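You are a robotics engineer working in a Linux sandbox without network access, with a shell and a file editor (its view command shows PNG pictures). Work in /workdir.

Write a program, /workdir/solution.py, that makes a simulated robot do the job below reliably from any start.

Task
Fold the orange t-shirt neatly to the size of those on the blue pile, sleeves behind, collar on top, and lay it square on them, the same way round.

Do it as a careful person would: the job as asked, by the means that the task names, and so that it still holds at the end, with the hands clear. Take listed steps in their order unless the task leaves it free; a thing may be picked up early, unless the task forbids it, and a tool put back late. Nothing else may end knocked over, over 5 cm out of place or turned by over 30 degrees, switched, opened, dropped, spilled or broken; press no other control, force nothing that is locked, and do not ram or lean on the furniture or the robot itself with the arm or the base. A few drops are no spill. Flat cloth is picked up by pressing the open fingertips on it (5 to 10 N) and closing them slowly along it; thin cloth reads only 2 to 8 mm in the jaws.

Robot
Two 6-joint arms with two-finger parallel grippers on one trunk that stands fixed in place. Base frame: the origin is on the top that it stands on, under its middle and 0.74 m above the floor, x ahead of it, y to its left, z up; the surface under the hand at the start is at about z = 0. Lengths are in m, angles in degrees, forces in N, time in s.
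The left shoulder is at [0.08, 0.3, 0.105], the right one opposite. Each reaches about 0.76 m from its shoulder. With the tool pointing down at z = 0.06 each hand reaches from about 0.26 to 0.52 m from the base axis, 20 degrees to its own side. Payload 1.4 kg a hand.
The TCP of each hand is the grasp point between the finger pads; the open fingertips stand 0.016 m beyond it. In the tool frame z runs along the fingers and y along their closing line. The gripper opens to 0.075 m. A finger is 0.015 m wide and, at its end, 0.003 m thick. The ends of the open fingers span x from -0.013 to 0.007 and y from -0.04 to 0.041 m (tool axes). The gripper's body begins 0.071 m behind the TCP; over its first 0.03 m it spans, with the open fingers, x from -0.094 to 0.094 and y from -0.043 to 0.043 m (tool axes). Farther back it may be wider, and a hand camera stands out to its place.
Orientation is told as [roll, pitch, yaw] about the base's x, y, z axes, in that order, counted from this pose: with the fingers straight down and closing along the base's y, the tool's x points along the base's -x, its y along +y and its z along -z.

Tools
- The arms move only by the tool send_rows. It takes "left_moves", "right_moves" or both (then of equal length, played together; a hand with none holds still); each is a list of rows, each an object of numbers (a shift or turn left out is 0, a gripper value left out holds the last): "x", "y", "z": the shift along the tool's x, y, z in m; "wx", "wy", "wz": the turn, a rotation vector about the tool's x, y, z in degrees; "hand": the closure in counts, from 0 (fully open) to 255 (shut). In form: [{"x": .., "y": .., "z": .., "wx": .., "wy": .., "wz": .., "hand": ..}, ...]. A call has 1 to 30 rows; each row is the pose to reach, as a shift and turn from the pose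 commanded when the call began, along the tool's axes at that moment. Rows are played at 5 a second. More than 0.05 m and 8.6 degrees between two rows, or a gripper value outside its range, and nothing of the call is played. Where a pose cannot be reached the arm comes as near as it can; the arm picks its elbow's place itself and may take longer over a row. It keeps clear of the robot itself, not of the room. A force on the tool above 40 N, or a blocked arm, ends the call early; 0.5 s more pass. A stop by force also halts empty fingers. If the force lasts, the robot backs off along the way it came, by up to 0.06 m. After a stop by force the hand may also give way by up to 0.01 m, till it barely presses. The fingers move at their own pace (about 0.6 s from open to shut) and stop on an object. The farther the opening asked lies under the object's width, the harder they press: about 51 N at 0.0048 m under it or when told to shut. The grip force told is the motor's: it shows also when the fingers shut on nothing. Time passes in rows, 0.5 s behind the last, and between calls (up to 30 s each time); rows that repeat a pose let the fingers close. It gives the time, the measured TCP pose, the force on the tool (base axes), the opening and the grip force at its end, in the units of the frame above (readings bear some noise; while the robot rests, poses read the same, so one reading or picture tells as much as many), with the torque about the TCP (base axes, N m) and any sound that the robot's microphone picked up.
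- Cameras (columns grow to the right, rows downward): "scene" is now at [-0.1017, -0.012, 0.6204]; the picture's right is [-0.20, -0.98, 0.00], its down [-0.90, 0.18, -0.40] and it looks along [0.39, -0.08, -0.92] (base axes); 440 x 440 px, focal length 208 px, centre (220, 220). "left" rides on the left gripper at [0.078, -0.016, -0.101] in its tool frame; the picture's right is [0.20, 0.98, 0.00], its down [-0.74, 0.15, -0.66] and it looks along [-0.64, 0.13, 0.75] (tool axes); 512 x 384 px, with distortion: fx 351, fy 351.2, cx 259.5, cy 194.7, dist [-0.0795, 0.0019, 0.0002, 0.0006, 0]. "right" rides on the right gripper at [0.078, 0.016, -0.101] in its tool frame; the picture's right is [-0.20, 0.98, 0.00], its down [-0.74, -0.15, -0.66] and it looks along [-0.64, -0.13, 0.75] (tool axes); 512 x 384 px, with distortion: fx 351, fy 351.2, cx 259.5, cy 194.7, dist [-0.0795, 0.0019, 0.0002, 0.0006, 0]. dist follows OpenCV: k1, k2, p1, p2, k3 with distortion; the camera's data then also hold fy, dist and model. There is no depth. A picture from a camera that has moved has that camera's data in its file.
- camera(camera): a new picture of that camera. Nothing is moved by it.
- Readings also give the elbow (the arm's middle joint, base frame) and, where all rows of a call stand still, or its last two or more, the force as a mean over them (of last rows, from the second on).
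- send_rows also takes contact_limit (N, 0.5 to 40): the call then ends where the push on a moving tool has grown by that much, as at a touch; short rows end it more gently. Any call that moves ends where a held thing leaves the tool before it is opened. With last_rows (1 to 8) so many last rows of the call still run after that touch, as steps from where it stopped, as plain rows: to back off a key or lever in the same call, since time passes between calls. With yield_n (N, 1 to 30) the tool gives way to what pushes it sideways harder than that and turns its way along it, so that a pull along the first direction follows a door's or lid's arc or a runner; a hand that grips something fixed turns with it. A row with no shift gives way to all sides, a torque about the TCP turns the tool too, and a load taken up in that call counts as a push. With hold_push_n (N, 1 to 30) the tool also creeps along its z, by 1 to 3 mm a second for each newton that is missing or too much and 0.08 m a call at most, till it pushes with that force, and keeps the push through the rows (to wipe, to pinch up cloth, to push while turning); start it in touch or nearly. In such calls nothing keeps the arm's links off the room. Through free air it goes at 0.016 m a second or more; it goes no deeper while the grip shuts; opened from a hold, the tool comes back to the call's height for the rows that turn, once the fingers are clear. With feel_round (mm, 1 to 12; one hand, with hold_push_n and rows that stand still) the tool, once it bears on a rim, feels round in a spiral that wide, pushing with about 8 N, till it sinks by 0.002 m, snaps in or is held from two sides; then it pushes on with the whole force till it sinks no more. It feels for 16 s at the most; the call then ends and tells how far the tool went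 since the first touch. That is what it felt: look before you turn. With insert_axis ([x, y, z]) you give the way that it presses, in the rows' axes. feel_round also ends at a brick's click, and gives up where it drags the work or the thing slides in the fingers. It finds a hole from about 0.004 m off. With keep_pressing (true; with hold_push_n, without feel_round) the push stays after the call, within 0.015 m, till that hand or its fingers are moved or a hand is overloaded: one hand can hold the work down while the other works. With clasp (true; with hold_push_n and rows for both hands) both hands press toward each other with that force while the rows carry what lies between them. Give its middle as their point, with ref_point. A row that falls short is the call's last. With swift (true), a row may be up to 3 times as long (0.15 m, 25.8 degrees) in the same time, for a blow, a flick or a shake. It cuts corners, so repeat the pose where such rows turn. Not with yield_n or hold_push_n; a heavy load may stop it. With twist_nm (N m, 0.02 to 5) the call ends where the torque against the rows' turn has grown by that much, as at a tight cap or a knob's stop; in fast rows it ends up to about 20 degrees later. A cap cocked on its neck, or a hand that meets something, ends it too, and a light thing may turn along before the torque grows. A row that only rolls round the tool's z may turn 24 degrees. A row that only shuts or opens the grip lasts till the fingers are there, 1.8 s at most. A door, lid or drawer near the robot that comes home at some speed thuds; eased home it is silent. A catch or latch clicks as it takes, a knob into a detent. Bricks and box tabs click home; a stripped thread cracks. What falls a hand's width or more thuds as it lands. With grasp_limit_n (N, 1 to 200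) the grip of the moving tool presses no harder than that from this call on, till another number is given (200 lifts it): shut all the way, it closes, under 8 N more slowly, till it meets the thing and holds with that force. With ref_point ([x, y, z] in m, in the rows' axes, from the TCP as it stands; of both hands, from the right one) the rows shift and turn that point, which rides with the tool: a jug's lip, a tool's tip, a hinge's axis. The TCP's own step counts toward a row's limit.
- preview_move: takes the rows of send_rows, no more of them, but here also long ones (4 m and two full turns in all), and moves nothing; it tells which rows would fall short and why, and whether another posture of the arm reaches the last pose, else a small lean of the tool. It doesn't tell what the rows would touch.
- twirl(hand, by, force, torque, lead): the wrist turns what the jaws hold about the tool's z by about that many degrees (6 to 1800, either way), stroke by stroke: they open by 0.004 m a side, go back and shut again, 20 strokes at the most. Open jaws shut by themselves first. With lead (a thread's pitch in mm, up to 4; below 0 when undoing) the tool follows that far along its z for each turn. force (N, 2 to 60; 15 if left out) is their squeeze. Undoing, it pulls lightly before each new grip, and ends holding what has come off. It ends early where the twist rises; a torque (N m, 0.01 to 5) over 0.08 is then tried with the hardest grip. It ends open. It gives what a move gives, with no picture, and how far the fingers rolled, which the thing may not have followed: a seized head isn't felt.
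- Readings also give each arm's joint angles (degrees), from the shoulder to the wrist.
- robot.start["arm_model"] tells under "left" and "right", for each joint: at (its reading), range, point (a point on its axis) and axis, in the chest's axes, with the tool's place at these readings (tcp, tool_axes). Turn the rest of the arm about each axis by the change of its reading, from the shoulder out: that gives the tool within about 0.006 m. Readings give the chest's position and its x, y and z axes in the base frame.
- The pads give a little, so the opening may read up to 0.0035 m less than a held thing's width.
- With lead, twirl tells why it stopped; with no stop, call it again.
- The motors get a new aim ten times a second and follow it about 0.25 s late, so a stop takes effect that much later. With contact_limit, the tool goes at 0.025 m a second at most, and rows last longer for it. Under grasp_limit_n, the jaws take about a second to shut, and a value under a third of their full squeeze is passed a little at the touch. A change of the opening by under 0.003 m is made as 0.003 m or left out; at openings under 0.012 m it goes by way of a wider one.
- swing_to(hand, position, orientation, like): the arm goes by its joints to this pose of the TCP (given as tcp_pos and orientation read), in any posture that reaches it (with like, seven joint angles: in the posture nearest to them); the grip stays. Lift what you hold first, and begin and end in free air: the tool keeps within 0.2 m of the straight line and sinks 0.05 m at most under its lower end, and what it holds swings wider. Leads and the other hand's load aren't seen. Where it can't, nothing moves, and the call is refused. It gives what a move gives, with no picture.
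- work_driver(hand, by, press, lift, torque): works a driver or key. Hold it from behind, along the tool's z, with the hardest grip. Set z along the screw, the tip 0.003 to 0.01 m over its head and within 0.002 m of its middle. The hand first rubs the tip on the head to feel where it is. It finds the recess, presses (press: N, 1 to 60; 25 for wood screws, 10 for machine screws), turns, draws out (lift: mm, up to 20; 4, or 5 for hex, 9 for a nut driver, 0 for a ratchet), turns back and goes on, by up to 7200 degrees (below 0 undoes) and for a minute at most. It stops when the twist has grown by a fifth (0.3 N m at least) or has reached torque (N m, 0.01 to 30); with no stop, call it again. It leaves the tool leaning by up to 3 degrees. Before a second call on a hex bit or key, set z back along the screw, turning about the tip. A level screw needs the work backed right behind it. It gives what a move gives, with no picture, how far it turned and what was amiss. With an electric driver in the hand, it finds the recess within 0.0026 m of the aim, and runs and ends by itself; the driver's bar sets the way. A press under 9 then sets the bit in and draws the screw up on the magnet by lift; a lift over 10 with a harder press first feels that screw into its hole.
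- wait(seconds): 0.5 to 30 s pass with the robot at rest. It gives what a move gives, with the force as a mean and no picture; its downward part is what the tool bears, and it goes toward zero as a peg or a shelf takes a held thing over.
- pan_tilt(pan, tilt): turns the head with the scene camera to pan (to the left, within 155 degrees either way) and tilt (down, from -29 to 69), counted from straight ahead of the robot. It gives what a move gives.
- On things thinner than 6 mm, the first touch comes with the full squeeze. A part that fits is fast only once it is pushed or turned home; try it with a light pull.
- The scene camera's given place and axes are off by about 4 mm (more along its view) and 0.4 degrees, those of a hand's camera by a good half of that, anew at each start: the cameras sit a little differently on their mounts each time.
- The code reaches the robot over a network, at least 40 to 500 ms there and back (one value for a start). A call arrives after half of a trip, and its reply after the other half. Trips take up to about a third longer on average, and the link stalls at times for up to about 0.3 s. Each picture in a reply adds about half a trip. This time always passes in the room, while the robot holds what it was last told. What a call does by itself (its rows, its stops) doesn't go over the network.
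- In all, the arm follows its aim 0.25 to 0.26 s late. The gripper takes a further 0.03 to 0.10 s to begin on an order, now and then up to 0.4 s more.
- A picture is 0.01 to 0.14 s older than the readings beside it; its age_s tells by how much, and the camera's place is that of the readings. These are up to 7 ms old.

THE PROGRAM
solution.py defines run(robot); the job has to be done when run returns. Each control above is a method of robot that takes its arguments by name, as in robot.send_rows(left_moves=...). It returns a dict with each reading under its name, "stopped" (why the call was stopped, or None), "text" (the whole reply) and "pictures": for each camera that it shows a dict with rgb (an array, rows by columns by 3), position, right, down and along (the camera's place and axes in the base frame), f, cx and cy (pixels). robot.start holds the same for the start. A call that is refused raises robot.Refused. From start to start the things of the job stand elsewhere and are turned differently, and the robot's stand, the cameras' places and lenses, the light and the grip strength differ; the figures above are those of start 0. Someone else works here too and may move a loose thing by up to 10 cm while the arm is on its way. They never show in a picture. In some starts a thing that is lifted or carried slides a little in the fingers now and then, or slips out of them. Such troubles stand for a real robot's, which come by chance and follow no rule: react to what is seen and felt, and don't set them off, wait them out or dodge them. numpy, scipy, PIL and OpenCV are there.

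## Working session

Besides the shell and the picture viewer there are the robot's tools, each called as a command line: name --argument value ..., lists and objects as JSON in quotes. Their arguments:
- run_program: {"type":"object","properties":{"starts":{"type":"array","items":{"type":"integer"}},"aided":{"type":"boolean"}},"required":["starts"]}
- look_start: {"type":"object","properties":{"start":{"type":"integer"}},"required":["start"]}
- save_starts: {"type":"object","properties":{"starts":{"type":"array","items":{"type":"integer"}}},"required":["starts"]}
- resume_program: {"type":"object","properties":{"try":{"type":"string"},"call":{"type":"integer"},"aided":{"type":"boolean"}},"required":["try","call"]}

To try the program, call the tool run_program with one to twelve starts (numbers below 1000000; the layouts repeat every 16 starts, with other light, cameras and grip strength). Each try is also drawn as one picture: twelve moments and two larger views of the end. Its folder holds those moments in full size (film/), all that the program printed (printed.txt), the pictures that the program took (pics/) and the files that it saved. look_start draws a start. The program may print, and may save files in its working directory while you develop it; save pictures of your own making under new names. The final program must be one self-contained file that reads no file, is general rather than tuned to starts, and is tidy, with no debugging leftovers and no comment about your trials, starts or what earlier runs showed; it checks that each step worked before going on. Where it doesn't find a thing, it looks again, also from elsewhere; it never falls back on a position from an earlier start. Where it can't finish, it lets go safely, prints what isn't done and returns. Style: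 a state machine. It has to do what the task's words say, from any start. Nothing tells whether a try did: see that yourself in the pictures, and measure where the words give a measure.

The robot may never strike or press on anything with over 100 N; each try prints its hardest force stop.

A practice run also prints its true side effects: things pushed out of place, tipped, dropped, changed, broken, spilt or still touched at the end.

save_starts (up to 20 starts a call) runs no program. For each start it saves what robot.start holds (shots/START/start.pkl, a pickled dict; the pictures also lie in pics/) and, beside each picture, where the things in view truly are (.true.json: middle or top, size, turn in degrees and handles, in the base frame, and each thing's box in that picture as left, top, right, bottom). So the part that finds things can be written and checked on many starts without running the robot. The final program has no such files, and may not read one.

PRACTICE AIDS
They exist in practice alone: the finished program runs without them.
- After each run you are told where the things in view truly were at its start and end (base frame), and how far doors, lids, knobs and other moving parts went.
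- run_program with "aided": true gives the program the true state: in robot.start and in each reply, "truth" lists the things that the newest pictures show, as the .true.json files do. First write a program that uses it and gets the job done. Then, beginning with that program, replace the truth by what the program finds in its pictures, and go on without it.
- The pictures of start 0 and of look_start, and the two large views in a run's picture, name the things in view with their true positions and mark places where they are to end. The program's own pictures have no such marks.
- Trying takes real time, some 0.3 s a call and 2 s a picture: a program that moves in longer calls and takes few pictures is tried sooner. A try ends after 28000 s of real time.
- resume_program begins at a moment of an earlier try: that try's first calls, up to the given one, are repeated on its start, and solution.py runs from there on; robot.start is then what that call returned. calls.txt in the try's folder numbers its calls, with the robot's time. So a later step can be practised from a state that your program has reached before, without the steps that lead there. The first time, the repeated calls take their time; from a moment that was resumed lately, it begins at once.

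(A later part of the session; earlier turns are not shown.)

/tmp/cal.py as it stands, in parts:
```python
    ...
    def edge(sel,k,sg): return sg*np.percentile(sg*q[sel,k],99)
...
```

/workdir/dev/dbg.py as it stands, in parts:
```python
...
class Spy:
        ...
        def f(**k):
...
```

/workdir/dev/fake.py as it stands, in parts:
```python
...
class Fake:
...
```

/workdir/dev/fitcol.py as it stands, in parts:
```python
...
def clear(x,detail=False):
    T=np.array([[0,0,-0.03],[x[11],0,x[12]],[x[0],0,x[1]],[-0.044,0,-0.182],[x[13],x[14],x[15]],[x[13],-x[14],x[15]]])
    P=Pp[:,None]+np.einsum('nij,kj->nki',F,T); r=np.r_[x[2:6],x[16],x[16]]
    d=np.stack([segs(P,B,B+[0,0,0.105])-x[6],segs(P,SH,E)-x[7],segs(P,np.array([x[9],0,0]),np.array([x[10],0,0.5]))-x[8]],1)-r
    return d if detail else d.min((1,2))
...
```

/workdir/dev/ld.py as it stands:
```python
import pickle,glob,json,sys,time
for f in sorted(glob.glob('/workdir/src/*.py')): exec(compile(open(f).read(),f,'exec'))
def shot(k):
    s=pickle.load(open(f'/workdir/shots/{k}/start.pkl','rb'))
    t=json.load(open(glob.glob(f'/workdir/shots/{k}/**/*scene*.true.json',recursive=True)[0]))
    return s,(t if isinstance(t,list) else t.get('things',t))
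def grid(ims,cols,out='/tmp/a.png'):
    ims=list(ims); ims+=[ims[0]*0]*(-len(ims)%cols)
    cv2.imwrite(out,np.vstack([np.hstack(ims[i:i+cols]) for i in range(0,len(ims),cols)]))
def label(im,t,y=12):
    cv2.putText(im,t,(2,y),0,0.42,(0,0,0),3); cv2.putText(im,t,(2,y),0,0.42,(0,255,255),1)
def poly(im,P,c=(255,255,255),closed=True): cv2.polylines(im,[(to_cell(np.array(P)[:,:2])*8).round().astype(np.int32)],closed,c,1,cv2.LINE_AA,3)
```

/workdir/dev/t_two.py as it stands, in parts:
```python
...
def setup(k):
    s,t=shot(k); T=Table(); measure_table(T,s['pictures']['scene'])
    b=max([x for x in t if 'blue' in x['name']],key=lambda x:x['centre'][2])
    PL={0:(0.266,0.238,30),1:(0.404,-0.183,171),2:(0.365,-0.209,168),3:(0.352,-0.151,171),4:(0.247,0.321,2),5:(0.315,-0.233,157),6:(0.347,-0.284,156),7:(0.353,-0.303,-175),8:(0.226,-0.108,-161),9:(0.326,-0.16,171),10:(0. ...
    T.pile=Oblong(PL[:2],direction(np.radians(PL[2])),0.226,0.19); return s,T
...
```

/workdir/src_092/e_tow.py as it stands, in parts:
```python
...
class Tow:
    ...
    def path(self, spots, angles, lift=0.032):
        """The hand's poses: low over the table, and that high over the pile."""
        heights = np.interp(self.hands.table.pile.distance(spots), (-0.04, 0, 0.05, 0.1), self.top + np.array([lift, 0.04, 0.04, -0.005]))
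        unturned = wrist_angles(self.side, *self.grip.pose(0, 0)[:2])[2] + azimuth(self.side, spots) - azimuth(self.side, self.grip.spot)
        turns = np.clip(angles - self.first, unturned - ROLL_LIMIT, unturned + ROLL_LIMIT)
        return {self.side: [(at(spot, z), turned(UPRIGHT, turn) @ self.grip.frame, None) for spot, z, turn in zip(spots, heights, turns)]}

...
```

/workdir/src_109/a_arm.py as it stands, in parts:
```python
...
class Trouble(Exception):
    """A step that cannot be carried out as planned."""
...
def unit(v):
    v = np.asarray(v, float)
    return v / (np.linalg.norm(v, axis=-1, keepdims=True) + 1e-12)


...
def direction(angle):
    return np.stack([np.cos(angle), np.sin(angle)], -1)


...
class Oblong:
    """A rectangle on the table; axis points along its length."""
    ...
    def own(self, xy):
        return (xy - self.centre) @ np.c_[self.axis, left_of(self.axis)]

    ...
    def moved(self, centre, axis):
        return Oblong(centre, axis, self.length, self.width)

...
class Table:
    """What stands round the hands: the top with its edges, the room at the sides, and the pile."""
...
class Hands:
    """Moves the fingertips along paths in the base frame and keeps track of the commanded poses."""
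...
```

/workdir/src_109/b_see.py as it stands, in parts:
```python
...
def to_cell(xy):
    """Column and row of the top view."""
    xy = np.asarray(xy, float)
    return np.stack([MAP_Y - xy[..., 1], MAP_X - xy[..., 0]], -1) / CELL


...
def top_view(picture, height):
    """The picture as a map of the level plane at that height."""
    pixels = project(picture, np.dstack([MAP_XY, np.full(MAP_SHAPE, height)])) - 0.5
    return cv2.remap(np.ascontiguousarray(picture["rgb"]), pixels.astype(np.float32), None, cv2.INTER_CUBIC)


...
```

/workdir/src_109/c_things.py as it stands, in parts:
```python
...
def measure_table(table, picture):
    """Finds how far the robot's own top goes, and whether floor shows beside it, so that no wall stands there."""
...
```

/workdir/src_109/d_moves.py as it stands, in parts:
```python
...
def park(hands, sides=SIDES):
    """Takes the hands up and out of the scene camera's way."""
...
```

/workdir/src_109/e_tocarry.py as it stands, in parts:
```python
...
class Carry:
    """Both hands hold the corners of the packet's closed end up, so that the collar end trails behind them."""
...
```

```bash
cd /workdir; cat > dev/cmp.py <<'E'
# cmp.py RUNS: my packet measure against the true corners, before the carry and on the pile
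exec(open('/workdir/dev/ld.py').read()); import re
for run in sys.argv[1].split(','):
  for d in sorted(glob.glob(f'/workdir/runs/{run}_*'),key=lambda d:int(d.split('start')[1])%16):
    last=None
    for l in open(d+'/log.txt'):
        if ' PACKET ' not in l: continue
        n=int(l[1:].split()[0]); miss=float(l.split('miss ')[1].split()[0]); a=l.split()
        c=pickle.load(open(d+'/cam%03d.pkl'%n,'rb')); t=[x for x in c['truth'] or [] if 'orange' in x['name']]
        if not t: continue
        t=t[0]; C=np.array(t['corners'])[:,:2]; nk=np.array(t['neck'])[:2]; m=C.mean(0)
        e=[C[1]-C[0]+C[2]-C[3],C[2]-C[1]+C[3]-C[0]]; e=max(e+[-e[0],-e[1]],key=lambda v:unit(v)@(m-nk)); P=Oblong(m,e,1,1); O=P.own(C); O=O[np.lexsort((O[:,1]>0,O[:,0]>0))]
        s='%sx%s f%s | true L %.3f (neck %.3f) Wc %.3f Wclosed %.3f top %.3f'%(a[3],a[5],a[7],np.linalg.norm(e)/2,O[2:,0].mean()-P.own(nk)[0],O[1,1]-O[0,1],O[3,1]-O[2,1],t['top_z'])
        if miss<0.15: print(d.split('/')[-1],'L%d'%(int(d.split('start')[1])%16),last,' ==> ',s,'miss',miss)
        last=s
E
python3 dev/cmp.py 108,109
```

```text
108_start225 L1 0.224x0.181 f0.98 | true L 0.201 (neck 0.218) Wc 0.152 Wclosed 0.173 top 0.045  ==>  0.236x0.176 f0.98 | true L 0.202 (neck 0.213) Wc 0.159 Wclosed 0.167 top 0.077 miss 0.018
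108_start228 L4 0.222x0.187 f0.98 | true L 0.212 (neck 0.207) Wc 0.121 Wclosed 0.180 top 0.048  ==>  0.211x0.201 f0.98 | true L 0.198 (neck 0.205) Wc 0.181 Wclosed 0.180 top 0.082 miss 0.013
108_start230 L6 0.237x0.178 f0.99 | true L 0.225 (neck 0.229) Wc 0.158 Wclosed 0.182 top 0.039  ==>  0.233x0.199 f0.97 | true L 0.217 (neck 0.228) Wc 0.203 Wclosed 0.180 top 0.072 miss 0.017
108_start231 L7 0.232x0.185 f0.99 | true L 0.211 (neck 0.220) Wc 0.172 Wclosed 0.183 top 0.049  ==>  0.229x0.201 f0.97 | true L 0.203 (neck 0.213) Wc 0.201 Wclosed 0.175 top 0.078 miss 0.008
108_start232 L8 0.217x0.190 f0.97 | true L 0.193 (neck 0.208) Wc 0.174 Wclosed 0.185 top 0.043  ==>  0.209x0.216 f0.95 | true L 0.188 (neck 0.197) Wc 0.201 Wclosed 0.177 top 0.078 miss 0.021
108_start232 L8 0.209x0.194 f0.98 | true L 0.187 (neck 0.196) Wc 0.182 Wclosed 0.196 top 0.041  ==>  0.207x0.230 f0.95 | true L 0.173 (neck 0.190) Wc 0.219 Wclosed 0.182 top 0.083 miss 0.029
108_start234 L10 0.212x0.189 f0.98 | true L 0.180 (neck 0.199) Wc 0.190 Wclosed 0.176 top 0.043  ==>  0.219x0.202 f0.96 | true L 0.177 (neck 0.196) Wc 0.222 Wclosed 0.179 top 0.082 miss 0.015
108_start235 L11 0.234x0.175 f0.99 | true L 0.211 (neck 0.215) Wc 0.155 Wclosed 0.181 top 0.035  ==>  0.200x0.168 f0.70 | true L 0.166 (neck 0.189) Wc 0.237 Wclosed 0.169 top 0.086 miss 0.035
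108_start235 L11 0.238x0.185 f0.97 | true L 0.213 (neck 0.217) Wc 0.157 Wclosed 0.194 top 0.043  ==>  0.255x0.207 f0.91 | true L 0.217 (neck 0.230) Wc 0.191 Wclosed 0.191 top 0.085 miss 0.053
108_start236 L12 0.229x0.179 f0.99 | true L 0.213 (neck 0.221) Wc 0.168 Wclosed 0.183 top 0.039  ==>  0.224x0.197 f0.98 | true L 0.208 (neck 0.217) Wc 0.210 Wclosed 0.175 top 0.075 miss 0.007
108_start237 L13 0.228x0.180 f0.98 | true L 0.210 (neck 0.218) Wc 0.140 Wclosed 0.175 top 0.042  ==>  0.229x0.210 f0.95 | true L 0.181 (neck 0.206) Wc 0.226 Wclosed 0.183 top 0.077 miss 0.03
108_start237 L13 0.229x0.181 f0.99 | true L 0.214 (neck 0.217) Wc 0.155 Wclosed 0.175 top 0.038  ==>  0.228x0.207 f0.96 | true L 0.175 (neck 0.206) Wc 0.262 Wclosed 0.169 top 0.077 miss 0.028
108_start238 L14 0.229x0.171 f0.99 | true L 0.216 (neck 0.220) Wc 0.153 Wclosed 0.174 top 0.039  ==>  0.227x0.185 f0.98 | true L 0.205 (neck 0.213) Wc 0.184 Wclosed 0.158 top 0.079 miss 0.01
108_start239 L15 0.218x0.184 f0.99 | true L 0.190 (neck 0.209) Wc 0.180 Wclosed 0.183 top 0.040  ==>  0.216x0.200 f0.97 | true L 0.194 (neck 0.201) Wc 0.182 Wclosed 0.170 top 0.079 miss 0.02
109_start240 L0 0.226x0.169 f0.98 | true L 0.205 (neck 0.202) Wc 0.157 Wclosed 0.180 top 0.042  ==>  0.215x0.176 f0.95 | true L 0.188 (neck 0.194) Wc 0.173 Wclosed 0.168 top 0.091 miss 0.033
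109_start242 L2 0.223x0.194 f0.95 | true L 0.177 (neck 0.201) Wc 0.202 Wclosed 0.187 top 0.035  ==>  0.240x0.211 f0.91 | true L 0.222 (neck 0.221) Wc 0.134 Wclosed 0.195 top 0.075 miss 0.021
109_start243 L3 0.219x0.182 f0.98 | true L 0.199 (neck 0.215) Wc 0.173 Wclosed 0.186 top 0.040  ==>  0.218x0.191 f0.97 | true L 0.194 (neck 0.208) Wc 0.184 Wclosed 0.183 top 0.081 miss 0.009
109_start264 L8 0.216x0.187 f0.99 | true L 0.199 (neck 0.203) Wc 0.159 Wclosed 0.174 top 0.041  ==>  0.208x0.225 f0.96 | true L 0.181 (neck 0.196) Wc 0.243 Wclosed 0.172 top 0.079 miss 0.031
109_start264 L8 0.208x0.186 f0.99 | true L 0.192 (neck 0.195) Wc 0.170 Wclosed 0.182 top 0.042  ==>  0.198x0.210 f0.96 | true L 0.178 (neck 0.185) Wc 0.199 Wclosed 0.177 top 0.089 miss 0.019
109_start249 L9 0.218x0.178 f0.98 | true L 0.194 (neck 0.210) Wc 0.158 Wclosed 0.179 top 0.038  ==>  0.223x0.188 f0.97 | true L 0.198 (neck 0.206) Wc 0.169 Wclosed 0.177 top 0.078 miss 0.013
109_start251 L11 0.240x0.172 f0.97 | true L 0.226 (neck 0.227) Wc 0.145 Wclosed 0.175 top 0.048  ==>  0.253x0.208 f0.94 | true L 0.211 (neck 0.225) Wc 0.206 Wclosed 0.169 top 0.087 miss 0.033
109_start251 L11 0.236x0.180 f0.94 | true L 0.214 (neck 0.203) Wc 0.154 Wclosed 0.175 top 0.054  ==>  0.235x0.225 f0.97 | true L 0.210 (neck 0.221) Wc 0.216 Wclosed 0.164 top 0.088 miss 0.025
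109_start267 L11 0.230x0.176 f0.98 | true L 0.205 (neck 0.213) Wc 0.151 Wclosed 0.168 top 0.036  ==>  0.240x0.211 f0.93 | true L 0.202 (neck 0.220) Wc 0.228 Wclosed 0.164 top 0.079 miss 0.025
109_start269 L13 0.230x0.195 f0.97 | true L 0.218 (neck 0.220) Wc 0.141 Wclosed 0.208 top 0.037  ==>  0.233x0.218 f0.95 | true L 0.197 (neck 0.218) Wc 0.223 Wclosed 0.197 top 0.076 miss 0.02
109_start253 L13 0.231x0.178 f0.96 | true L 0.214 (neck 0.223) Wc 0.133 Wclosed 0.185 top 0.041  ==>  0.232x0.214 f0.95 | true L 0.186 (neck 0.218) Wc 0.237 Wclosed 0.178 top 0.079 miss 0.035
109_start253 L13 0.237x0.170 f0.98 | true L 0.218 (neck 0.222) Wc 0.144 Wclosed 0.169 top 0.039  ==>  0.234x0.195 f0.96 | true L 0.194 (neck 0.213) Wc 0.200 Wclosed 0.162 top 0.084 miss 0.01
109_start255 L15 0.219x0.176 f0.98 | true L 0.202 (neck 0.213) Wc 0.165 Wclosed 0.174 top 0.045  ==>  0.213x0.211 f0.95 | true L 0.176 (neck 0.208) Wc 0.245 Wclosed 0.168 top 0.079 miss 0.017
```

```bash
cd /workdir; cat > dev/t_table.py <<'E'
exec(open('/workdir/dev/ld.py').read()); import collections
res=collections.defaultdict(list); seen=set()
for d in sorted(glob.glob('/workdir/runs/*_start*')):
    s=int(d.split('start')[1].split('_')[0]); fs=sorted(glob.glob(d+'/cam*.pkl'))
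    if s in seen or not fs: continue
    try: p=pickle.load(open(fs[0],'rb'))['pic']
    except Exception: continue
    if p['rgb'].shape[0]!=440 or abs(p['along'][1])>0.03 or abs(p['along'][2]+0.819)>0.03: continue
    seen.add(s); T=Table(); measure_table(T,p); res[s%16].append((s,T.far,T.edge['left'],T.edge['right'],T.room['left']-T.edge['left']>0,T.room['right']-T.edge['right']>0,(top_view(p,0)[150:300,150:450].max(-1)>252).mean()))
for k in sorted(res):
    A=np.array(res[k],float); m=np.median(A,0); bad=(np.abs(A-m)[:,1:6]>[0.02,0.025,0.025,0.5,0.5]).any(1)
    print(k,len(A),m[1:6].round(3),'| odd:',*[a.round(2).tolist() for a in A[bad]],'| saturated',A[A[:,6]>0.1][:,0].astype(int))
E
python3 dev/t_table.py
```

```text
0 9 [0.7   0.466 0.4   1.    0.   ] | odd: | saturated []
1 8 [0.564 0.5   0.365 1.    1.   ] | odd: [81.0, 0.54, 0.49, 0.36, 1.0, 1.0, 0.02] | saturated []
2 6 [0.628 0.454 0.422 1.    1.   ] | odd: | saturated []
3 6 [0.569 0.5   0.364 1.    1.   ] | odd: | saturated []
4 6 [0.7   0.466 0.399 1.    0.   ] | odd: | saturated []
5 5 [0.558 0.402 0.46  1.    1.   ] | odd: [245.0, 0.41, 0.39, 0.46, 1.0, 1.0, 0.58] | saturated [ 37 245]
6 4 [0.567 0.401 0.463 1.    1.   ] | odd: | saturated []
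7 6 [0.573 0.406 0.465 1.    1.   ] | odd: | saturated []
8 10 [0.574 0.5   0.369 1.    1.   ] | odd: [264.0, 0.55, 0.5, 0.37, 1.0, 1.0, 0.0] | saturated []
9 7 [0.52  0.454 0.418 1.    1.   ] | odd: | saturated []
10 6 [0.519 0.5   0.363 1.    1.   ] | odd: | saturated []
11 10 [0.7   0.363 0.439 1.    0.   ] | odd: | saturated []
12 5 [0.7   0.462 0.404 1.    0.   ] | odd: | saturated []
13 10 [0.467 0.404 0.466 1.    1.   ] | odd: | saturated []
14 4 [0.7   0.465 0.405 1.    0.   ] | odd: | saturated []
15 6 [0.518 0.453 0.416 1.    1.   ] | odd: | saturated []
```

```bash
cd /workdir; cat > dev/cmp2.py <<'E'
exec(open('/workdir/dev/ld.py').read()); import re
for run in sys.argv[1].split(','):
  for d in sorted(glob.glob(f'/workdir/runs/{run}_*'),key=lambda d:int(d.split('start')[1])%16):
    last=None; z=None; hops=0; f1=''; S=''
    for l in open(d+'/log.txt'):
        if ' CARRY 0' in l: z=l.split('z [')[1].split()[0]; hops=-1
        if ' SEEN' in l: hops+=1
        if ' STRIP' in l: S=l.split(' x ')[1].split()[0]
        if ' PACKET ' not in l: continue
        n=int(l[1:].split()[0]); miss=float(l.split('miss ')[1].split()[0]); a=l.split()
        c=pickle.load(open(d+'/cam%03d.pkl'%n,'rb')); t=[x for x in c['truth'] or [] if 'orange' in x['name']]
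        if not t: continue
        t=t[0]; C=np.array(t['corners'])[:,:2]; nk=np.array(t['neck'])[:2]; m=C.mean(0)
        e=[C[1]-C[0]+C[2]-C[3],C[2]-C[1]+C[3]-C[0]]; e=max(e+[-e[0],-e[1]],key=lambda v:unit(v)@(m-nk)); P=Oblong(m,e,1,1); O=P.own(np.array(t['own_corners'])[:,:2])
        s=(float(a[5]),1000*(O[1,1]-O[0,1]),1000*(O[2,1]-O[3,1]))
        if miss<0.15 and last: print(d.split('/')[-1],'L%-2d'%(int(d.split('start')[1])%16),'z',z,'hops',hops,'strip',S,'w %.3f>%.3f (%+.0f) hemgap %4.0f>%4.0f (%+4.0f)  sleevegap %4.0f>%4.0f (%+4.0f)'%(last[0],s[0],1000*(s[0]-last[0]),last[1],s[1],s[1]-last[1],last[2],s[2],s[2]-last[2]))
        last=s
E
python3 dev/cmp2.py 107,108,109
```

```text
107_start220 L12 z 0.1 hops 1 strip  w 0.190>0.205 (+15) hemgap   51>  61 ( +10)  sleevegap  -27> -25 (  +2)
108_start225 L1  z 0.1 hops 0 strip 0.172 w 0.181>0.176 (-5) hemgap   45>  43 (  -1)  sleevegap  -71> -71 (  -1)
108_start228 L4  z 0.1 hops 0 strip 0.172 w 0.187>0.201 (+14) hemgap   59>  36 ( -23)  sleevegap   -5>  -1 (  +4)
108_start230 L6  z 0.1 hops 2 strip 0.178 w 0.178>0.199 (+21) hemgap   62>  80 ( +18)  sleevegap  -21>  -5 ( +15)
108_start231 L7  z 0.15 hops 0 strip 0.182 w 0.185>0.201 (+16) hemgap   42>  62 ( +19)  sleevegap   12>  20 (  +8)
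108_start232 L8  z 0.245 hops 1 strip 0.183 w 0.190>0.216 (+26) hemgap   93> 146 ( +53)  sleevegap  -24>  13 ( +37)
108_start232 L8  z 0.245 hops 0 strip 0.183 w 0.194>0.230 (+36) hemgap   54> 163 (+109)  sleevegap    3> 104 (+102)
108_start234 L10 z 0.1 hops 0 strip 0.176 w 0.189>0.202 (+13) hemgap   25>  29 (  +4)  sleevegap   31>  31 (  +0)
108_start235 L11 z 0.1 hops 2 strip 0.173 w 0.175>0.168 (-7) hemgap   27>  89 ( +61)  sleevegap  -78>  13 ( +90)
108_start235 L11 z 0.1 hops 0 strip 0.186 w 0.185>0.207 (+22) hemgap   77>  99 ( +22)  sleevegap   41>  78 ( +36)
108_start236 L12 z 0.1 hops 0 strip 0.180 w 0.179>0.197 (+18) hemgap   34>  54 ( +20)  sleevegap  -32> -24 (  +8)
108_start237 L13 z 0.245 hops 2 strip 0.181 w 0.180>0.210 (+30) hemgap   52> 114 ( +62)  sleevegap   21>  41 ( +20)
108_start237 L13 z 0.245 hops 2 strip 0.178 w 0.181>0.207 (+26) hemgap   46> 146 (+100)  sleevegap  -38>  84 (+122)
108_start238 L14 z 0.1 hops 0 strip 0.172 w 0.171>0.185 (+14) hemgap   31>  44 ( +13)  sleevegap   12>  35 ( +22)
108_start239 L15 z 0.17 hops 0 strip 0.184 w 0.184>0.200 (+16) hemgap   65>  72 (  +7)  sleevegap   -6>  27 ( +33)
109_start240 L0  z 0.1 hops 2 strip 0.167 w 0.169>0.176 (+7) hemgap   29>  38 (  +9)  sleevegap  -14>  -9 (  +5)
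109_start242 L2  z 0.1 hops 2 strip 0.173 w 0.194>0.211 (+17) hemgap   61>  93 ( +33)  sleevegap   33>  66 ( +33)
109_start243 L3  z 0.1 hops 0 strip 0.180 w 0.182>0.191 (+9) hemgap   59>  60 (  +2)  sleevegap  -18> -21 (  -4)
109_start264 L8  z 0.245 hops 0 strip 0.182 w 0.187>0.225 (+38) hemgap   26>  90 ( +64)  sleevegap  -34>  70 (+104)
109_start264 L8  z 0.245 hops 0 strip 0.177 w 0.186>0.210 (+24) hemgap   39> 129 ( +90)  sleevegap    6>  54 ( +48)
109_start249 L9  z 0.1 hops 1 strip 0.176 w 0.178>0.188 (+10) hemgap   40>  44 (  +5)  sleevegap   -0>   3 (  +4)
109_start251 L11 z 0.1 hops 0 strip 0.172 w 0.172>0.208 (+36) hemgap   47>  82 ( +35)  sleevegap    2>  47 ( +45)
109_start251 L11 z 0.1 hops 0 strip 0.173 w 0.180>0.225 (+45) hemgap   37>  73 ( +37)  sleevegap   12>  68 ( +55)
109_start267 L11 z 0.1 hops 0 strip 0.168 w 0.176>0.211 (+35) hemgap   50>  86 ( +36)  sleevegap  -25>  35 ( +59)
109_start269 L13 z 0.245 hops 2 strip 0.187 w 0.195>0.218 (+23) hemgap   98> 197 (+100)  sleevegap   45>  91 ( +47)
109_start253 L13 z 0.245 hops 0 strip 0.169 w 0.178>0.214 (+36) hemgap   64> 135 ( +71)  sleevegap  -66>  28 ( +93)
109_start253 L13 z 0.245 hops 0 strip 0.163 w 0.170>0.195 (+25) hemgap   29> 100 ( +71)  sleevegap  -45> 102 (+147)
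109_start255 L15 z 0.17 hops 0 strip 0.178 w 0.176>0.211 (+35) hemgap   63> 114 ( +51)  sleevegap  -40>  46 ( +86)
```

```bash
cd /workdir; cat > dev/t_l8.py <<'E'
import sys,os; sys.path.insert(0,'/workdir/dev')
from fake import Fake
exec(open('/workdir/dev/t_two.py').read().split('A=np.radians')[0]); exec(open('/workdir/dev/dbg.py').read())
s,T=setup(8); os.makedirs('/tmp/fk_start8_x',exist_ok=True); os.chdir('/tmp/fk_start8_x')
r=Spy(Fake(8)); H=Hands(r,T); park(H)
import traceback as tb
msgs=[]
_T=Trouble.__init__
def _ti(s,*a): _T(s,*a); msgs.append(a[0]+' @'+'>'.join(f.name for f in tb.extract_stack()[-5:-1]))
Trouble.__init__=_ti
for c,a in (((0.215,-0.115),-161),((0.22,-0.11),-162),((0.226,-0.108),-161)):
  T.pile=Oblong(c,direction(np.radians(a)),0.229,0.189)
  for w in (0.19,0.179,0.16):
    p=Oblong((0.28,0.18),direction(np.radians(-26.)),0.215,w); g=p.moved(T.pile.centre,-T.pile.axis); msgs.clear()
    try: C=Carry(H,p,g,0.245,0.19); print(c,w,'ok',[g.flips for g in C.grips.values()],len(msgs))
    except Trouble: print(c,w,*msgs,sep='\n   ')
E
python3 dev/t_l8.py; cat dev/t_two.py | head -12
```

```text
(0.215, -0.115)
   0.19
   the right hand cannot reach [ 0.141 -0.228  0.245] @plan>_timed>_ease>eased_wrist
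   the right hand cannot pinch at [0.314 0.087] @__init__>_cost>choose_frames>choices
   the right hand cannot reach [ 0.141 -0.228  0.245] @plan>_timed>_ease>eased_wrist
   the right hand cannot pinch at [0.314 0.087] @__init__>_cost>choose_frames>choices
   the hands cannot carry the shirt from there @<module>>__init__
(0.215, -0.115) 0.179 ok [[90], [-90]] 3
(0.215, -0.115) 0.16 ok [[90], [-90]] 3
(0.22, -0.11) 0.19 ok [[90], [-90]] 3
(0.22, -0.11) 0.179 ok [[90], [-90]] 3
(0.22, -0.11) 0.16 ok [[90], [-90]] 3
(0.226, -0.108) 0.19 ok [[90], [-90]] 3
(0.226, -0.108) 0.179 ok [[90], [-90]] 3
(0.226, -0.108) 0.16 ok [[90], [-90]] 3
import sys; sys.path.insert(0,'/workdir/dev')
exec(open('/workdir/dev/ld.py').read())
def setup(k):
    s,t=shot(k); T=Table(); measure_table(T,s['pictures']['scene'])
    b=max([x for x in t if 'blue' in x['name']],key=lambda x:x['centre'][2])
    PL={0:(0.266,0.238,30),1:(0.404,-0.183,171),2:(0.365,-0.209,168),3:(0.352,-0.151,171),4:(0.247,0.321,2),5:(0.315,-0.233,157),6:(0.347,-0.284,156),7:(0.353,-0.303,-175),8:(0.226,-0.108,-161),9:(0.326,-0.16,171),10:(0.309,-0.168,177),11:(0.587,0.073,-105),12:(0.261,0.311,-5),13:(0.277,-0.289,-161),14:(0.263,0.251,6),15:(0.286,-0.184,179)}[k%16]
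    T.pile=Oblong(PL[:2],direction(np.radians(PL[2])),0.226,0.19); return s,T
A=np.radians(np.stack(np.meshgrid(np.arange(-150,11,10),np.arange(-75,76,15),np.arange(-110,111,10)),-1).reshape(-1,3))
def station(T,g,q,z):
    best=(9,)
    for sg in (1,-1):
        O={}
```

```bash
cd /workdir; python3 - <<'E'
exec(open('/workdir/dev/ld.py').read())
ims=[]
for d in ('109_start245','109_start248','109_start251','109_start242'):
    p=pickle.load(open(sorted(glob.glob(f'runs/{d}/cam*.pkl'))[0],'rb'))['pic']; v=top_view(p,0); ims.append(cv2.resize(v[...,::-1],None,fx=0.7,fy=0.7))
    print(d,[v[tuple(to_cell([x,0.25]).astype(int)[::-1])].tolist() for x in (0.14,0.2,0.3,0.4,0.45,0.5,0.54,0.6,0.7)])
grid(ims,4)
E
grep -h "holds\|FIT" runs/109_start267/log.txt | cut -c1-200 | sed -n 5,32p
```

```text
109_start245 [[247, 218, 187], [255, 227, 195], [255, 244, 210], [255, 255, 220], [255, 255, 224], [255, 254, 227], [255, 255, 231], [43, 36, 43], [43, 37, 40]]
109_start248 [[212, 198, 182], [209, 194, 180], [188, 107, 59], [224, 132, 81], [202, 136, 101], [254, 250, 232], [255, 255, 240], [46, 42, 50], [44, 43, 49]]
109_start251 [[194, 171, 151], [197, 177, 155], [192, 172, 152], [199, 179, 157], [200, 179, 158], [205, 183, 162], [209, 187, 165], [214, 193, 169], [216, 196, 173]]
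109_start242 [[168, 156, 134], [179, 165, 142], [175, 160, 139], [197, 182, 157], [202, 186, 161], [201, 185, 161], [201, 185, 162], [205, 190, 166], [30, 27, 30]]
#37 t83 FIT 0.69 up 1 exp 0 [1.0, 1.0, 0.0, 0.0, 0.53, 1.0] hem 0.00
#37 t83 holds {(1, 0): 6.4, (5, 4): 5.8} doubts {0: 0.0, 1: 0.0, 4: 0.0, 5: 0.0}
#53 t107 FIT 0.95 up 0 exp 1 [0.0, 0.0, 1.0, 1.0, 0.47, 0.44] hem 1.00
#53 t107 holds {(5, 4): 9.7, (2, 3): 4.4} doubts {2: 0.0, 3: 0.0, 4: 0.0, 5: 0.0}
#68 t131 FIT 1.14 up 1 exp 1 [1.0, 1.0, 0.47, 0.29, 1.0, 1.0] hem 0.32
#68 t131 holds {(5, 4): 6.7, (2, 3): 8.5} doubts {0: 0.0, 1: 0.0, 2: 0.0, 3: 0.0, 4: 0.0, 5: 0.0}
#83 t154 FIT 0.93 up 0 exp 1 [0.0, 0.0, 1.0, 0.76, 0.59, 0.38] hem 1.00
#83 t154 holds {(5, 4): 10.5, (2, 3): 5.2} doubts {2: 0.0, 3: 0.0, 4: 0.0, 5: 0.0}
#98 t179 FIT 1.05 up 1 exp 1 [1.0, 1.0, 0.35, 0.24, 1.0, 0.31] hem 0.00
#98 t179 holds {(5, 4): 7.5, (2, 3): 10.2} doubts {0: 0.0, 1: 0.0, 2: 0.0, 3: 0.7, 4: 0.0, 5: 0.0}
#113 t201 FIT 0.74 up 0 exp 1 [0.0, 0.0, 1.0, 1.0, 0.24, 0.19] hem 1.00
#113 t201 holds {(2, 3): 6.0} doubts {2: 0.0, 3: 0.0, 4: 0.0, 5: 0.0}
#128 t225 FIT 1.01 up 1 exp 1 [1.0, 1.0, 0.18, 0.29, 1.0, 0.12] hem 0.00
#128 t225 holds {(1, 0): 6.4, (5, 4): 8.2} doubts {0: 0.0, 1: 0.0, 4: 0.0, 5: 0.0}
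#140 t248 FIT 0.81 up 0 exp 1 [0.55, 1.0, 1.0, 0.0, 0.0, 0.88] hem 0.41
#140 t248 holds {(2, 1): 9.3} doubts {0: 1.2, 1: 0.0, 2: 0.3, 5: 0.0}
#155 t272 FIT 1.01 up 0 exp 1 [1.0, 0.36, 0.94, 1.0, 1.0, 0.0] hem 1.00
#155 t272 holds {(2, 3): 7.3, (3, 2): 5.9, (3, 0): 5.9} doubts {0: 0.0, 1: 3.0, 2: 0.0, 3: 0.0, 4: 0.0}
#169 t295 FIT 0.97 up 1 exp 1 [0.45, 1.0, 1.0, 0.35, 0.0, 1.0] hem 1.00
#169 t295 holds {(2, 3): 7.2} doubts {1: 0.0, 2: 0.0, 3: 0.0, 5: 0.0}
#183 t322 FIT 1.16 up 1 exp 1 [0.45, 1.0, 1.0, 0.53, 0.65, 0.31] hem 1.00
#183 t322 holds {(5, 4): 7.4, (2, 3): 10.7} doubts {0: 2.4, 1: 0.0, 2: 0.0, 3: 0.0, 4: 0.0, 5: 0.0}
#200 t346 FIT 0.89 up 0 exp 1 [0.0, 0.0, 1.0, 0.35, 0.65, 0.38] hem 0.89
#200 t346 holds {(5, 4): 10.5, (2, 3): 6.8} doubts {2: 0.0, 3: 0.0, 4: 0.0, 5: 0.0}
#215 t371 FIT 0.85 up 1 exp 1 [0.18, 1.0, 0.41, 0.12, 0.0, 1.0] hem 0.05
#215 t371 holds {} doubts {1: 0.0, 2: 0.1, 3: 2.1, 5: 0.0}
#231 t401 FIT 0.63 up 0 exp 0 [0.82, 0.0, 0.24, 0.71, 0.0, 0.0] hem 0.95
#231 t401 holds {} doubts {3: 0.0}
```

```bash
cd /workdir; python3 dev/sheet.py 109 'spre|turn|fold|second' 220 267 240
```

```text
(no output)
```

View /tmp/a.png

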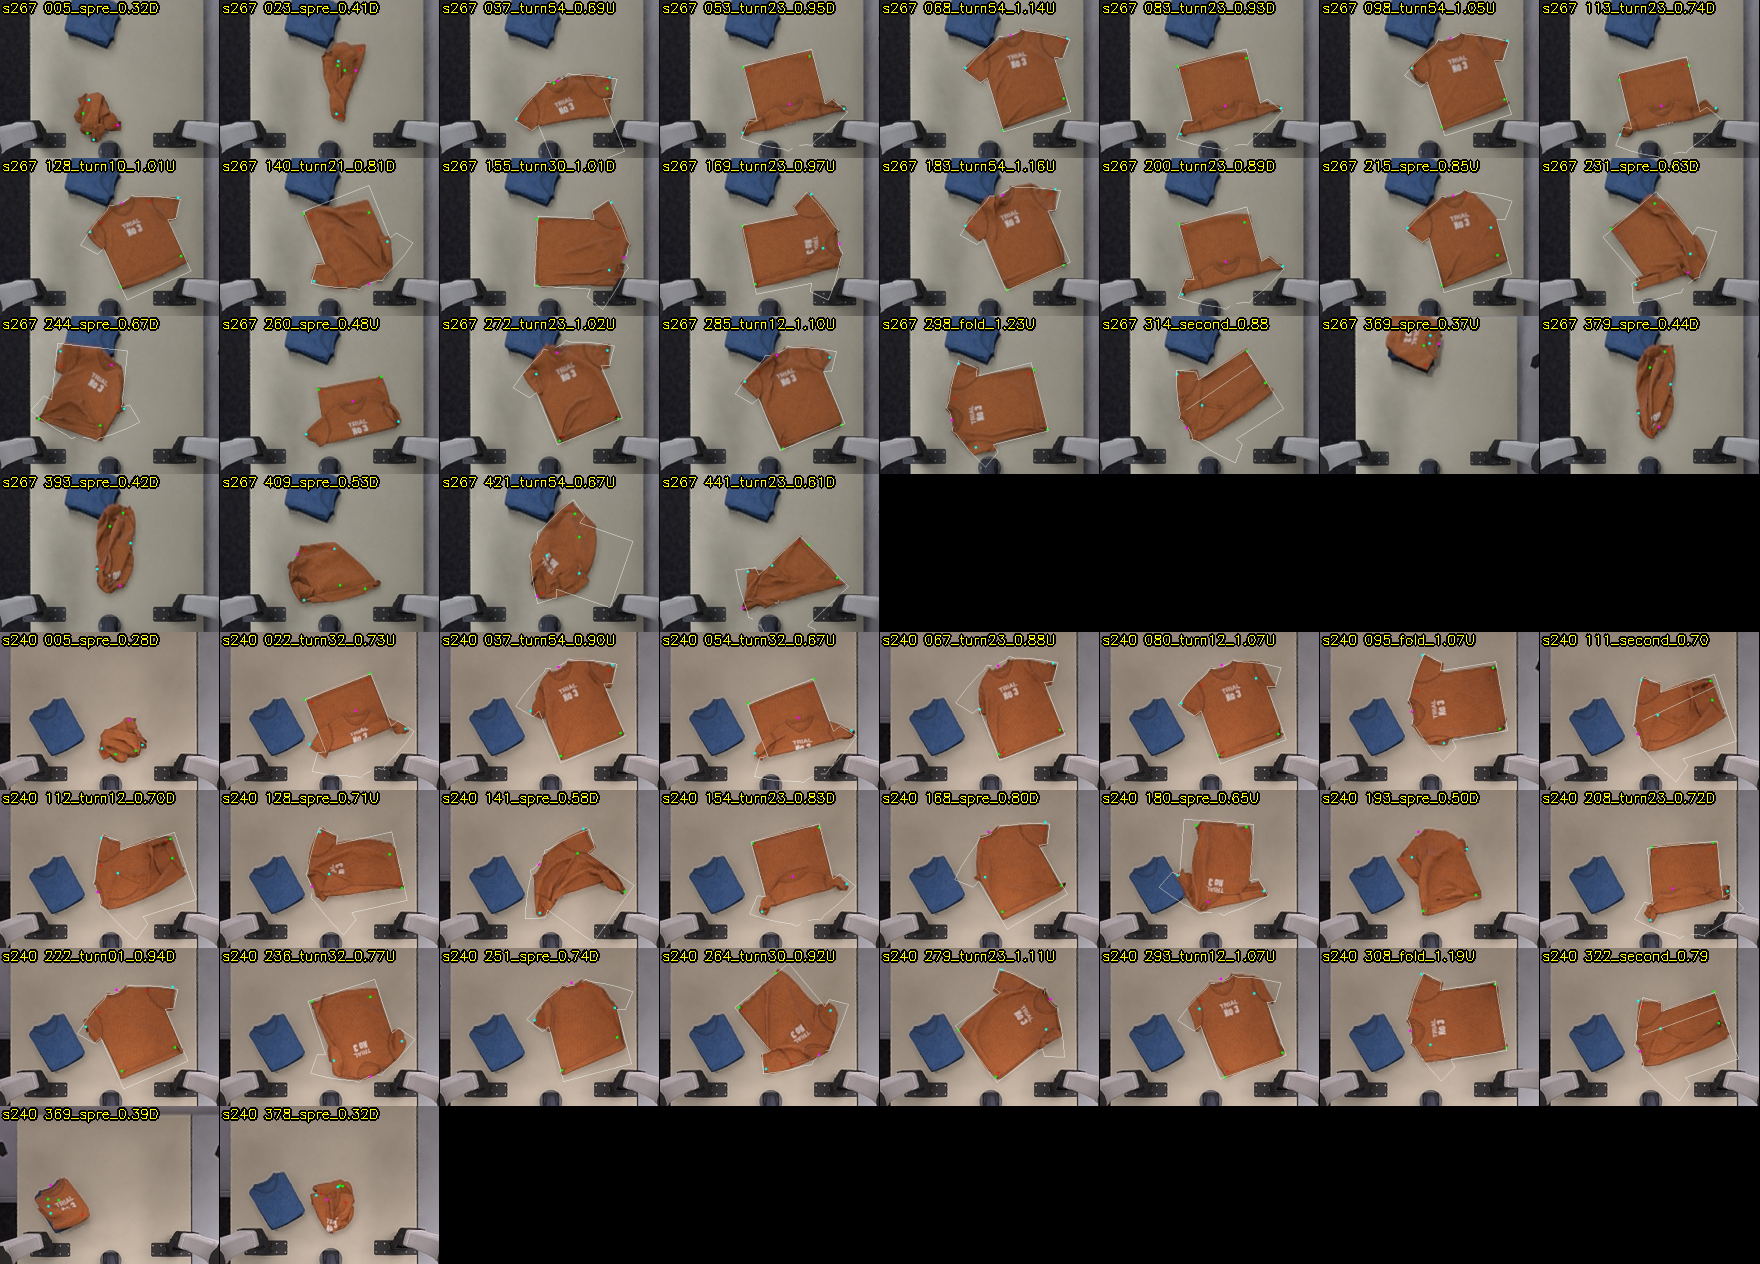

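```bash
cd /workdir; python3 - <<'E'
import glob,re,numpy as np
R=[]
for d in sorted(glob.glob('runs/10[5-9]_*')):
    adv=None
    for l in open(d+'/log.txt'):
        if ' STRIP' in l: sl=float(l.split(' x ')[0].split()[-1])
        m=re.search(r'crossing cost \S+ advance (\S+) .*rolls \[(-?\d+), (-?\d+)\]',l)
        if m: adv=float(m[1]); roll=(abs(int(m[2]))+abs(int(m[3])))/2
        if 'CROSSED' in l and adv is not None: cl=float(l.split()[3])
        if ' PACKET' in l and adv is not None: R.append((int(d.split('start')[1])%16,adv,sl,cl,float(l.split()[3]),roll)); adv=None
R=np.array(sorted(R)); 
for k in np.unique(R[:,0]): print(int(k),*['%.2f:%.3f/%.3f>%.3f'%tuple(r[1:5]) for r in R[R[:,0]==k]])
ok=R[:,4]>0.2
A=np.c_[np.ones(ok.sum()),R[ok,1]-0.15,R[ok,2]-0.424]; print(np.linalg.lstsq(A,R[ok,4],rcond=None)[0], np.linalg.lstsq(A,R[ok,3],rcond=None)[0])
E
```

```text
0 0.19:0.416/0.221>0.220 0.19:0.417/0.212>0.211 0.19:0.420/0.205>0.204
1 0.22:0.420/0.216>0.217 0.22:0.424/0.227>0.226 0.25:0.425/0.212>0.212
2 0.19:0.419/0.226>0.225
3 0.16:0.418/0.218>0.217 0.16:0.427/0.209>0.210 0.16:0.429/0.204>0.203
4 0.16:0.417/0.210>0.209 0.16:0.420/0.223>0.222 0.16:0.422/0.216>0.216
6 0.19:0.418/0.239>0.240 0.19:0.425/0.222>0.224
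7 0.16:0.425/0.218>0.218 0.16:0.426/0.229>0.229 0.16:0.428/0.216>0.216
8 0.19:0.418/0.211>0.210 0.19:0.427/0.217>0.217 0.19:0.427/0.223>0.223 0.19:0.428/0.212>0.219 0.19:0.428/0.214>0.215 0.19:0.430/0.220>0.220 0.19:0.432/0.211>0.221
9 0.19:0.424/0.221>0.222
10 0.19:0.430/0.210>0.216
11 0.10:0.427/0.237>0.236 0.13:0.417/0.207>0.207 0.13:0.418/0.216>0.216 0.13:0.421/0.231>0.231 0.13:0.426/0.237>0.237 0.13:0.427/0.234>0.235 0.13:0.428/0.239>0.239
12 0.16:0.415/0.231>0.231 0.19:0.424/0.209>0.210 0.19:0.428/0.205>0.205
13 0.10:0.417/0.237>0.236 0.13:0.421/0.231>0.230 0.13:0.424/0.212>0.212 0.13:0.424/0.228>0.230 0.13:0.425/0.217>0.217 0.19:0.430/0.229>0.229 0.19:0.430/0.229>0.230
14 0.16:0.430/0.232>0.233 0.19:0.414/0.219>0.218 0.19:0.417/0.206>0.206 0.19:0.422/0.209>0.210 0.22:0.426/0.216>0.216
15 0.19:0.421/0.209>0.209 0.22:0.424/0.213>0.216 0.22:0.426/0.217>0.217
[ 0.2229024  -0.12175775  0.35578791] [ 0.22252198 -0.13129037  0.16231764]
```

```bash
cd /workdir; wc -l src/*; ls dev runs | head -100
```

```text
   383 src/a_arm.py
   136 src/b_see.py
   241 src/c_things.py
   301 src/d_moves.py
   223 src/e_plan.py
   180 src/e_tocarry.py
   405 src/f_job.py
  1869 total
dev:
__pycache__
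a_arm_old.txt
big.py
body.py
body2.py
calib.py
cams.py
cap.py
cl.sh
cmp.py
cmp2.py
common.py
common_old.txt
crop.py
cx.py
dbg.py
dig.sh
dry.py
dry1.py
e1.py
e10.py
e11.py
e2.py
e3.py
e4.py
e5.py
e6.py
e7.py
e8.py
e9.py
ed.py
end0.py
exp1.py
exp10.py
exp11.py
exp12.py
exp13.py
exp14.py
exp15.py
exp16.py
exp17.py
exp18.py
exp19.py
exp2.py
exp20.py
exp21.py
exp22.py
exp23.py
exp24.py
exp25.py
exp26.py
exp27.py
exp28.py
exp29.py
exp3.py
exp30.py
exp31.py
exp32.py
exp4.py
exp5.py
exp6.py
exp7.py
exp8.py
exp9.py
fake.py
feas.py
feas2.py
fitcol.py
fitcol2.py
fitcol3.py
fk.py
flap.py
hz.py
kin.py
land.py
last.sh
lasts.py
layouts.py
ld.py
lib0.py
mk.sh
mont.py
onp.py
pick.py
pinches.py
pk_data.py
probe.py
pz.py
reachmap.py
res.py
seen1.py
sg.py
sheet.py
show.py
sl.py
spans.py
t_assess.py
t_bar.py
t_box.py
```

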